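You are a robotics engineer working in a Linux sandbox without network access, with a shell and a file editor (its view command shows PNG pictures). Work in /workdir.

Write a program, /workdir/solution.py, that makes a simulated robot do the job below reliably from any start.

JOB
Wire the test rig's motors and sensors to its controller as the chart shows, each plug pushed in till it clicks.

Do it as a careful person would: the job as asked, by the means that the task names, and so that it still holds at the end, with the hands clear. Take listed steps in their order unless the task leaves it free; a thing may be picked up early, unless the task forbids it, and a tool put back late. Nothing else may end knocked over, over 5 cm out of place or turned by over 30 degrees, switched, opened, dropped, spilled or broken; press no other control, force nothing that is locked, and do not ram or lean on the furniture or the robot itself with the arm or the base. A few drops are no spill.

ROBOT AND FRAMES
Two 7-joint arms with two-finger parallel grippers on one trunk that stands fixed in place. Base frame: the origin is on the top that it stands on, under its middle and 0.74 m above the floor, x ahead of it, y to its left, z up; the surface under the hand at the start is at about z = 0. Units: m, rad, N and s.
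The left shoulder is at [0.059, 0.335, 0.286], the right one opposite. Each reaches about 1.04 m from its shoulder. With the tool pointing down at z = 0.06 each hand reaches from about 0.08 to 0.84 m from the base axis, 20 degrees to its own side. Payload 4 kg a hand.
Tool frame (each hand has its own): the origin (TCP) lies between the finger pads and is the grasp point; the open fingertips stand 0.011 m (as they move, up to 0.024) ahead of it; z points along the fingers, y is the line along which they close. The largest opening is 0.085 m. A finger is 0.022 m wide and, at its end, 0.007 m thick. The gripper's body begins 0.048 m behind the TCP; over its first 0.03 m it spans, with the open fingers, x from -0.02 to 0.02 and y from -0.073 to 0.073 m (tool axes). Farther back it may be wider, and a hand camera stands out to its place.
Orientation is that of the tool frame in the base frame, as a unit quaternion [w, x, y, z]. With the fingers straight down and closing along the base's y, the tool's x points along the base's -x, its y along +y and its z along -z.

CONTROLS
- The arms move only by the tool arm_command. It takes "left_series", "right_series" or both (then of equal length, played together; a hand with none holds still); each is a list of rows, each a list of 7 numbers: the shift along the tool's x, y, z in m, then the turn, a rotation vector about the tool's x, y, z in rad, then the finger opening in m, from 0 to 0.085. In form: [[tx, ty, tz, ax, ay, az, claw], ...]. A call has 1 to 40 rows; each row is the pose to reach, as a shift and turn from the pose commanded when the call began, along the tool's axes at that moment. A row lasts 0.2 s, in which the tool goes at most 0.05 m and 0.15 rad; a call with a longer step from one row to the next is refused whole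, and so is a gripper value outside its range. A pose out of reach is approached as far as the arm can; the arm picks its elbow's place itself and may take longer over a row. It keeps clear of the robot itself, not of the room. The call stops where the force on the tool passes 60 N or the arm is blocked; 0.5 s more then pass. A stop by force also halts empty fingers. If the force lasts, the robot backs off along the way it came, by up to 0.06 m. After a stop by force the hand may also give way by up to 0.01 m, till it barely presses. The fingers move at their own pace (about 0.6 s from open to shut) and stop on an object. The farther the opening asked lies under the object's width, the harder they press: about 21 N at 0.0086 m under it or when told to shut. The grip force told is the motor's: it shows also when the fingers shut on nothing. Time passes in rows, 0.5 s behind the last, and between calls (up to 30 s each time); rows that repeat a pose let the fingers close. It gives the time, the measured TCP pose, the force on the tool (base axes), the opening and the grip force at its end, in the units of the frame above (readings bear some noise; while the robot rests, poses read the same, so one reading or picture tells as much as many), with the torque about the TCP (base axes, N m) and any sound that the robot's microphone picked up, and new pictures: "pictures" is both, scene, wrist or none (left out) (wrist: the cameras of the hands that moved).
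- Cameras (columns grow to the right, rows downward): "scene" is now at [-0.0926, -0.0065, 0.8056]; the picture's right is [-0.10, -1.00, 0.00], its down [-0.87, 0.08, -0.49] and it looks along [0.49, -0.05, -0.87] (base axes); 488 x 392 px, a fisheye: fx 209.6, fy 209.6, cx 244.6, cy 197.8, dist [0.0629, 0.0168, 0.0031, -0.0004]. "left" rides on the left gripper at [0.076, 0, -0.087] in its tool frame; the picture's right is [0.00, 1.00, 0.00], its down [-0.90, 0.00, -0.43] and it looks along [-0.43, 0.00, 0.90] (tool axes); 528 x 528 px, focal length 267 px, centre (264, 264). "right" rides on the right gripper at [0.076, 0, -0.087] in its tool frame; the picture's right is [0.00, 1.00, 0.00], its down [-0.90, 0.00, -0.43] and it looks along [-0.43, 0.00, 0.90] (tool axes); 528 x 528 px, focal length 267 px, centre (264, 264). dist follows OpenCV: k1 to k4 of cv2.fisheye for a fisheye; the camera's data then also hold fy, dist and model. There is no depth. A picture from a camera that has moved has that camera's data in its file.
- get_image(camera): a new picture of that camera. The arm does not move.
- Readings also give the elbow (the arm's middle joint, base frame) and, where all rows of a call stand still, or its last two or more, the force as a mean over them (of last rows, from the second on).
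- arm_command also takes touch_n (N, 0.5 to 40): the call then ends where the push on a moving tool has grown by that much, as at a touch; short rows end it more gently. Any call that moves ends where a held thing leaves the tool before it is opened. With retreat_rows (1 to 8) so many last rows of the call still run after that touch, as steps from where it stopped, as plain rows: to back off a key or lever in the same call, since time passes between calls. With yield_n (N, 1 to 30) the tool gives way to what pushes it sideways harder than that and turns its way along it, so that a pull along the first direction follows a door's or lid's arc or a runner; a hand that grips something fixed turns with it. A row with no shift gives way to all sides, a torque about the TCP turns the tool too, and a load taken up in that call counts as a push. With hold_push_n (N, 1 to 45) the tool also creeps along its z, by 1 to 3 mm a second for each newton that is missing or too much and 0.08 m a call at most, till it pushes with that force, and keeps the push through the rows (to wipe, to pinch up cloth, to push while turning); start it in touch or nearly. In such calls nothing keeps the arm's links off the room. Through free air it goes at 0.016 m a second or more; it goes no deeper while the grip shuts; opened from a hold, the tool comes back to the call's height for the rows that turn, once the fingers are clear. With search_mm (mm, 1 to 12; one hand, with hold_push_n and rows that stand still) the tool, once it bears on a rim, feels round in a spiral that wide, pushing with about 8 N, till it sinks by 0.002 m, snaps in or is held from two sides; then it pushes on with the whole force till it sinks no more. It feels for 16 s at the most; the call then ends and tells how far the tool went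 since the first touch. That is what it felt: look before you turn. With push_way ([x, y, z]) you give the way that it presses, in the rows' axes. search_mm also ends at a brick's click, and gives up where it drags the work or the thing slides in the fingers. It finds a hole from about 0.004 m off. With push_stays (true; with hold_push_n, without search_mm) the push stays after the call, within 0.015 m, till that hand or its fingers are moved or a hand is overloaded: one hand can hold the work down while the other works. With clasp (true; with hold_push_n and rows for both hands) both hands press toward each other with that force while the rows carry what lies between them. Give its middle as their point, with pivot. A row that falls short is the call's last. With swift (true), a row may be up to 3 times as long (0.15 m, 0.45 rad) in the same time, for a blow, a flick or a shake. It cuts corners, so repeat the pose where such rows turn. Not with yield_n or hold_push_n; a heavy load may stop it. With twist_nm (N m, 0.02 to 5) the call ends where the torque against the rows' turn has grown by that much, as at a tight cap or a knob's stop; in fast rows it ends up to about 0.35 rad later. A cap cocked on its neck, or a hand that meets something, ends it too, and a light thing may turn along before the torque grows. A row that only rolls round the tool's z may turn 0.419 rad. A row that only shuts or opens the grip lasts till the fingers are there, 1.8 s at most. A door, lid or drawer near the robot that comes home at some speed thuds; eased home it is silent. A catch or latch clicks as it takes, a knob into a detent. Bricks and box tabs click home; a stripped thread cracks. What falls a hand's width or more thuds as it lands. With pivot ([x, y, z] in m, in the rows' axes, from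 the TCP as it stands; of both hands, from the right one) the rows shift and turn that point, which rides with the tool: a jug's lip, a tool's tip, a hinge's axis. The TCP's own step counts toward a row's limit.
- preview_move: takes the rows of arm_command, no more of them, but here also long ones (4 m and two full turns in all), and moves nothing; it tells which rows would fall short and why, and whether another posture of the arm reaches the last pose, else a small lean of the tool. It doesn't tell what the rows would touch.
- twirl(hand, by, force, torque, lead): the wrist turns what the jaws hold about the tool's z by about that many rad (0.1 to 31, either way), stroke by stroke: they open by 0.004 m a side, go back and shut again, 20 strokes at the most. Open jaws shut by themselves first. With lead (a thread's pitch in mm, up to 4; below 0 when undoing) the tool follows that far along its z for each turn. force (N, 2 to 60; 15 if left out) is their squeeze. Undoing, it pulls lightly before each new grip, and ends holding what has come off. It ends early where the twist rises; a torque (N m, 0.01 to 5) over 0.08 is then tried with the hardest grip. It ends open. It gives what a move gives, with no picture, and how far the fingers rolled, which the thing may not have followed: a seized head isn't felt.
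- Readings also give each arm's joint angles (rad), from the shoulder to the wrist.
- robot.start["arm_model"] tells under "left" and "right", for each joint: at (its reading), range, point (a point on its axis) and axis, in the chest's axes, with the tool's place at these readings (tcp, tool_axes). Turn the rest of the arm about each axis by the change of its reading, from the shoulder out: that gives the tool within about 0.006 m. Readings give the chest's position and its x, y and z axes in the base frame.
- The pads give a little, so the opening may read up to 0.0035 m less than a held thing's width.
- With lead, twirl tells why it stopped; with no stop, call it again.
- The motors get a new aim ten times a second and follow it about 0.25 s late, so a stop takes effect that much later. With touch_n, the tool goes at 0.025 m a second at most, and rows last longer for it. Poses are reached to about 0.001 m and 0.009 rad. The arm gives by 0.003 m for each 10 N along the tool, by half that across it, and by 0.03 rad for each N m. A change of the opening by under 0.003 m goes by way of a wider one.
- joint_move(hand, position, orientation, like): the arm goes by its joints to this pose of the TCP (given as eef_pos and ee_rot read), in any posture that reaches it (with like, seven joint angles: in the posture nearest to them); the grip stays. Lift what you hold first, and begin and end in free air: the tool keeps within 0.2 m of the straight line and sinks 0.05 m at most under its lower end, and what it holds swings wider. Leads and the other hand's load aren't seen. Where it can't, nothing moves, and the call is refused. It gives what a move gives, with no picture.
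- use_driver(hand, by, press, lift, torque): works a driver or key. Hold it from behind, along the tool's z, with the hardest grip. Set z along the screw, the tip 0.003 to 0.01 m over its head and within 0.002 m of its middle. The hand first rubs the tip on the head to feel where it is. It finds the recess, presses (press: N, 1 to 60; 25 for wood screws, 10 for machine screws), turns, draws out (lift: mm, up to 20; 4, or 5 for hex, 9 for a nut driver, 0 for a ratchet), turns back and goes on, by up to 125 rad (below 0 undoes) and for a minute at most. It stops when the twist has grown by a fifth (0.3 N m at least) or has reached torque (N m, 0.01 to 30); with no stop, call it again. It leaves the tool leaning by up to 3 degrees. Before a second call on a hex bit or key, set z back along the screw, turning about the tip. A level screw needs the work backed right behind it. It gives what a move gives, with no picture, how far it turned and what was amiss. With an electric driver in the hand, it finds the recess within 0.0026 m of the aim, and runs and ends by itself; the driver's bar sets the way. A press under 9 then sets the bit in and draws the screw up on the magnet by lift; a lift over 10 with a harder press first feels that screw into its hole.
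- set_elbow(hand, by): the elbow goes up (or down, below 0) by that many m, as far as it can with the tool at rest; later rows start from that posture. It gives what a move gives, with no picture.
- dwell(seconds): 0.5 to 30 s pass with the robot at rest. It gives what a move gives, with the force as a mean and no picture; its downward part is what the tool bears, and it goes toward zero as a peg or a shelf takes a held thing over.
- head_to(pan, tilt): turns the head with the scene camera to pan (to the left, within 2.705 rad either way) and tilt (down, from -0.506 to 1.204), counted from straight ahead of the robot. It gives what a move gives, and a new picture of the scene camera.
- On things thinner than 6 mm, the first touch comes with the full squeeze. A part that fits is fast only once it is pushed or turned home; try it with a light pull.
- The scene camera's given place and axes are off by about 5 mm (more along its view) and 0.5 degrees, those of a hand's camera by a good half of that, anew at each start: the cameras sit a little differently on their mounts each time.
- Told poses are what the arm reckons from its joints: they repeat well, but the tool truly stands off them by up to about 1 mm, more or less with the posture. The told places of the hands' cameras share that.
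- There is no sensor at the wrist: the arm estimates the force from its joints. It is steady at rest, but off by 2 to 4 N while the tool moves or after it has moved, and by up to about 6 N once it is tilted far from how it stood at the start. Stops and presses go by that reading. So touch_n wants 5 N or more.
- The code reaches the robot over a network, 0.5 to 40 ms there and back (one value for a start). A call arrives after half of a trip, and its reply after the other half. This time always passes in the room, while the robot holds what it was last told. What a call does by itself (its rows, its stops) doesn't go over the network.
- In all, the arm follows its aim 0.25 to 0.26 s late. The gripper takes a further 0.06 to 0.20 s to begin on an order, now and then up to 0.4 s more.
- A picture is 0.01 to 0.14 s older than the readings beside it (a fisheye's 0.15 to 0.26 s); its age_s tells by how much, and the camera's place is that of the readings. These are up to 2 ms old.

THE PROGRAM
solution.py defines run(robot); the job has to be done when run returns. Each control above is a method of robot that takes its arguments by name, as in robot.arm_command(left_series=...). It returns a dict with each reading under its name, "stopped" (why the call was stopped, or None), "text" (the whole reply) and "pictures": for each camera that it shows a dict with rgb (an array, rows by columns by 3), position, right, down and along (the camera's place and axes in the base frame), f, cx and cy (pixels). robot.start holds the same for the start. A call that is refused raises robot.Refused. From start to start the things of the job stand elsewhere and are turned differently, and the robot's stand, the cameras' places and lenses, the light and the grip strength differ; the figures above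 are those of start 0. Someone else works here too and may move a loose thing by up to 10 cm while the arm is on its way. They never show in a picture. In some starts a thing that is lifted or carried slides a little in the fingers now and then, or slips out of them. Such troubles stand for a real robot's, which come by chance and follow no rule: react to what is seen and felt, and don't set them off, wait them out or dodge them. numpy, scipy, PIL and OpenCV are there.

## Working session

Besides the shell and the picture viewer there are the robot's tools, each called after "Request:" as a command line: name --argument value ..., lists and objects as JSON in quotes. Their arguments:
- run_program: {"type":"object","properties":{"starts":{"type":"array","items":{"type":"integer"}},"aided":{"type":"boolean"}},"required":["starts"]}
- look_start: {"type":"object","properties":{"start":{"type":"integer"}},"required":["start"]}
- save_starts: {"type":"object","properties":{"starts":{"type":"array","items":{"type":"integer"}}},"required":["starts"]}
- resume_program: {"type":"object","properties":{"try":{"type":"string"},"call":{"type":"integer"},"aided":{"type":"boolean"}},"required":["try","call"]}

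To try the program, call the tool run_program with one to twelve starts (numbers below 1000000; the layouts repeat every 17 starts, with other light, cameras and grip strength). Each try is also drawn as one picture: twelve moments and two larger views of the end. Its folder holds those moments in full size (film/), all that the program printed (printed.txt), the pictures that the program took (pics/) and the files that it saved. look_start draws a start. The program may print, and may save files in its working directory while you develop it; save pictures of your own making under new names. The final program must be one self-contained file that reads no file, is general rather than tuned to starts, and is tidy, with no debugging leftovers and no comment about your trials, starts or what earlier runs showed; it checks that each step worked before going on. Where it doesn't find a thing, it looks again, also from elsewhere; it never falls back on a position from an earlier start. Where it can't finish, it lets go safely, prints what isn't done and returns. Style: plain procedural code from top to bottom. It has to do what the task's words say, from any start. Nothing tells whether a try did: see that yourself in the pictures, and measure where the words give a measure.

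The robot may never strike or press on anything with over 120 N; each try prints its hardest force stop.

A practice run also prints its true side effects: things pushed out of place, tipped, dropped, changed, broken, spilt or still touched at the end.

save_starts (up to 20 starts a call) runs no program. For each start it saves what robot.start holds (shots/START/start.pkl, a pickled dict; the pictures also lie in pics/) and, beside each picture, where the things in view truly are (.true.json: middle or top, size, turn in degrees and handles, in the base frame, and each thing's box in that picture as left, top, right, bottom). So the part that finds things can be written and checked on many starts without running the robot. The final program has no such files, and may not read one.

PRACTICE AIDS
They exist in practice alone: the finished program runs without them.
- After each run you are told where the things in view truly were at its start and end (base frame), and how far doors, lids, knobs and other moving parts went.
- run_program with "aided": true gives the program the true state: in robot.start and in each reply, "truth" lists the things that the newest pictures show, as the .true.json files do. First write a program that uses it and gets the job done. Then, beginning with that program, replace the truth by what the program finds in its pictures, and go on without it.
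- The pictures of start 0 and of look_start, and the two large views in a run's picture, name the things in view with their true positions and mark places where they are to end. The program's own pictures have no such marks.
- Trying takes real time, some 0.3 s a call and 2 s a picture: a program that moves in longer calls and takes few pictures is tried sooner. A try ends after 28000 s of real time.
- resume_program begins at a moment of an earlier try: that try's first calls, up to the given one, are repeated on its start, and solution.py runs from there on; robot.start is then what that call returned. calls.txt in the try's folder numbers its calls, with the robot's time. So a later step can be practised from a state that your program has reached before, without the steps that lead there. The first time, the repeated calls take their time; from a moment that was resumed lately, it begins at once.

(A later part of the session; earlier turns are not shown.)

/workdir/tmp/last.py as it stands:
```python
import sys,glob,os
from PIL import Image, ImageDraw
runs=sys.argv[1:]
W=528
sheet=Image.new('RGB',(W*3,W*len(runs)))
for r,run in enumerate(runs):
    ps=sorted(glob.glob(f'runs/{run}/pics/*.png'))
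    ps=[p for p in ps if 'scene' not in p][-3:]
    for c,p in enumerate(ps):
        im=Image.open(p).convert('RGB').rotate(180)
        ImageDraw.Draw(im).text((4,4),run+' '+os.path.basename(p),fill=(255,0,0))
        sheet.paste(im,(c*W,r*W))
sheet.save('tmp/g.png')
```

```bash
cd /workdir; for d in runs/035*; do echo "== $d: $(cat $d/printed.txt | head -5)"; done; python3 tmp/last.py 035_start313 035_start314 035_start316; cmp solution.py runs/035_start316/solution.py && echo same
# plugs lost in transit would show as an aiming picture that is not followed by a filled socket; count the steps per try
for d in runs/034* runs/035*; do echo $d $(awk '{print $4}' $d/calls.txt | sort | uniq -c | tr '\n' ' '); done
```

```text
== runs/035_start312: 
== runs/035_start313: 
== runs/035_start314: 
== runs/035_start315: 
== runs/035_start316: 
same
runs/034_start300 233 arm_command 61 get_image 2 joint_move 25 preview_move 2 set_elbow
runs/034_start301 237 arm_command 61 get_image 2 joint_move 21 preview_move 5 set_elbow
runs/034_start302 301 arm_command 82 get_image 2 joint_move 35 preview_move 3 set_elbow
runs/034_start303 207 arm_command 55 get_image 2 joint_move 22 preview_move 1 set_elbow
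runs/034_start304 218 arm_command 55 get_image 2 joint_move 24 preview_move 2 set_elbow
runs/034_start305 205 arm_command 53 get_image 2 joint_move 21 preview_move 1 set_elbow
runs/034_start306 242 arm_command 65 get_image 2 joint_move 26 preview_move 2 set_elbow
runs/034_start307 222 arm_command 55 get_image 2 joint_move 22 preview_move 1 set_elbow
runs/034_start308 255 arm_command 66 get_image 2 joint_move 23 preview_move 2 set_elbow
runs/034_start309 292 arm_command 78 get_image 2 joint_move 32 preview_move 1 set_elbow
runs/034_start310 344 arm_command 89 get_image 2 joint_move 36 preview_move 12 set_elbow
runs/034_start311 253 arm_command 60 get_image 2 joint_move 26 preview_move 1 set_elbow
runs/035_start312 246 arm_command 60 get_image 2 joint_move 24 preview_move 1 set_elbow
runs/035_start313 279 arm_command 64 get_image 2 joint_move 24 preview_move 5 set_elbow
runs/035_start314 230 arm_command 55 get_image 2 joint_move 23 preview_move 3 set_elbow
runs/035_start315 223 arm_command 61 get_image 2 joint_move 25 preview_move 1 set_elbow
runs/035_start316 245 arm_command 59 get_image 2 joint_move 30 preview_move 4 set_elbow
```

View /workdir/tmp/g.png

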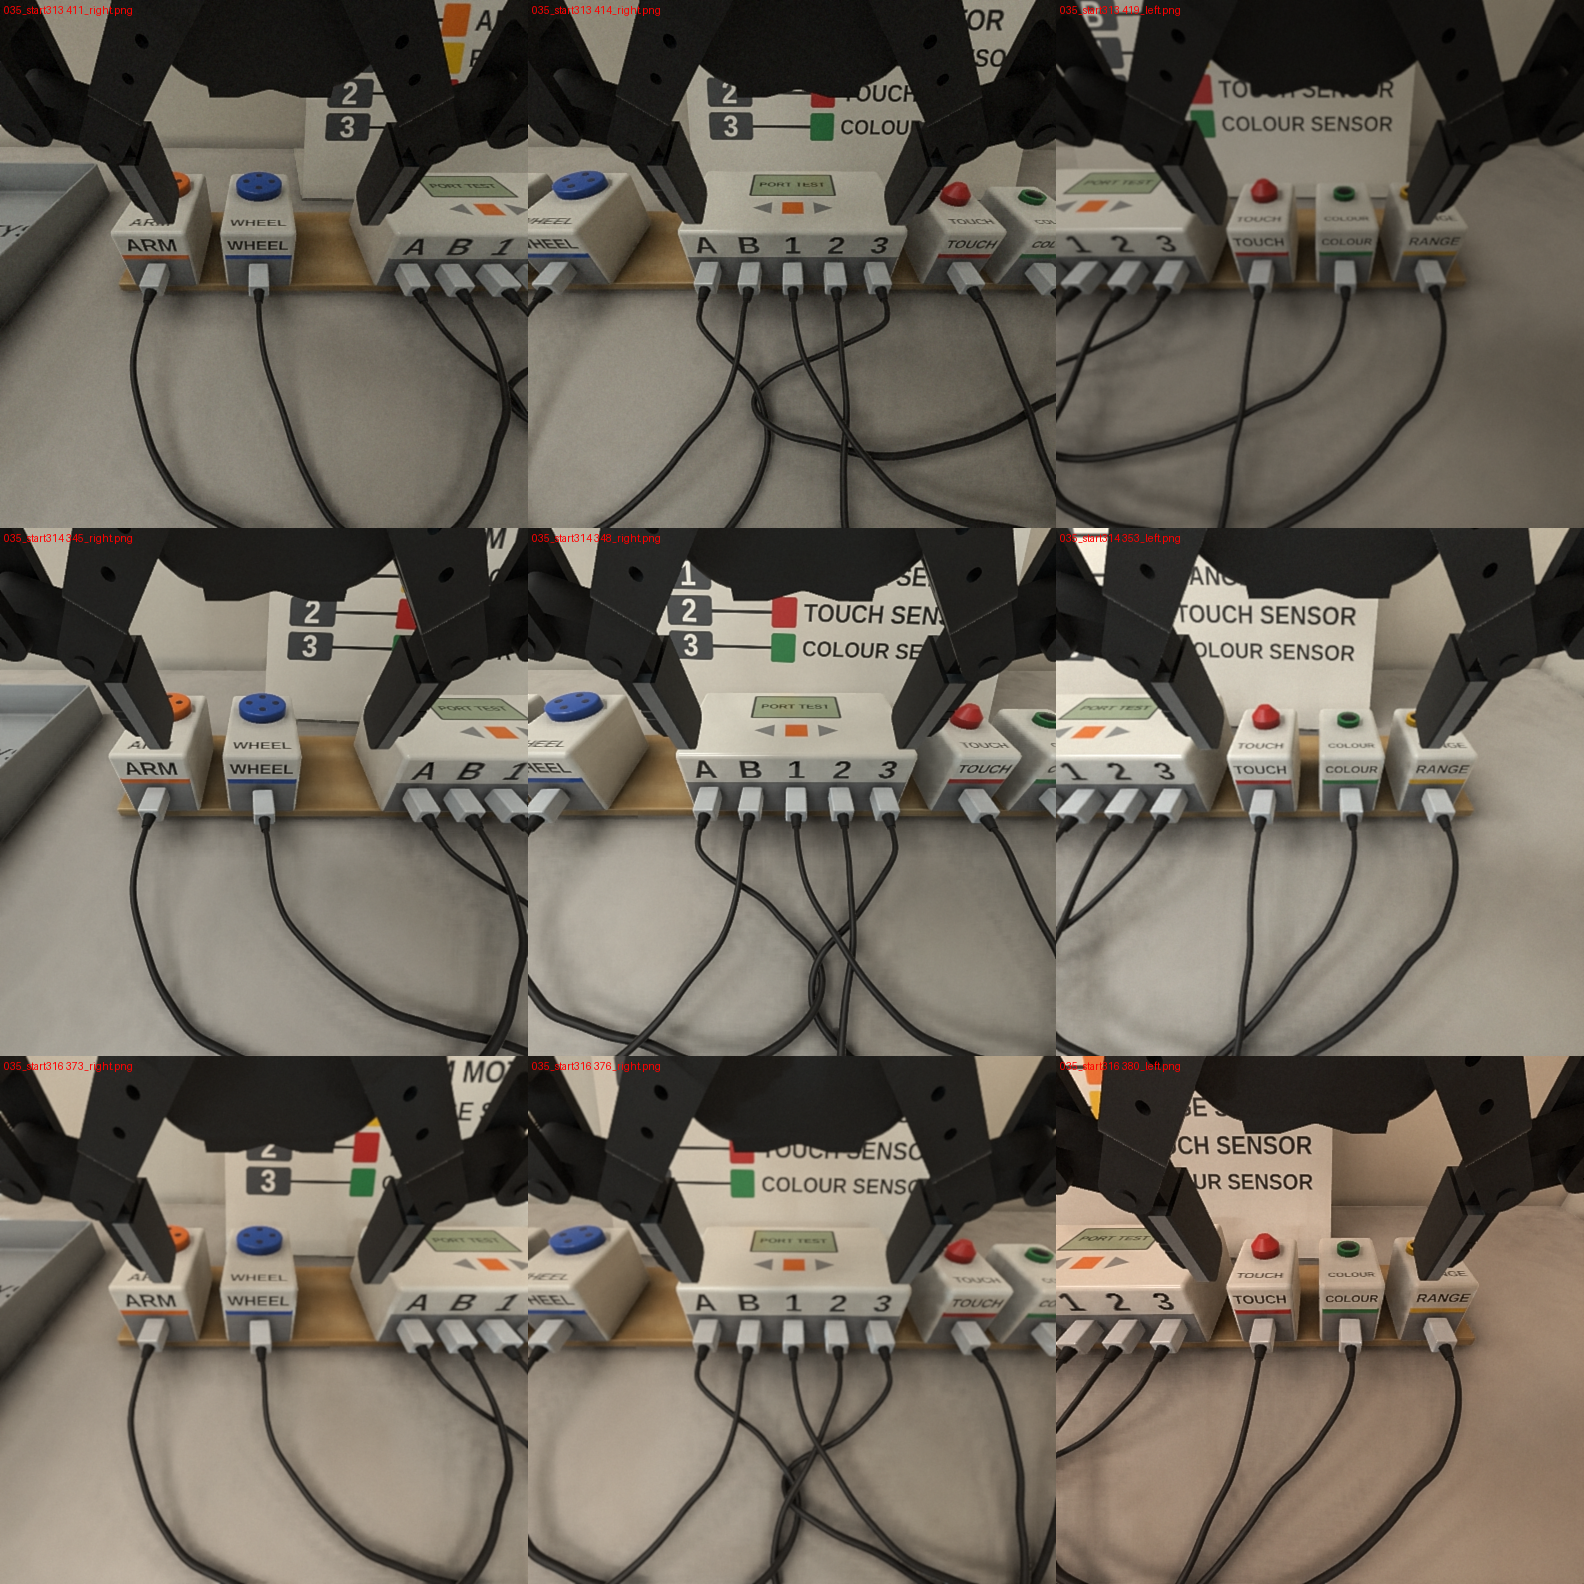

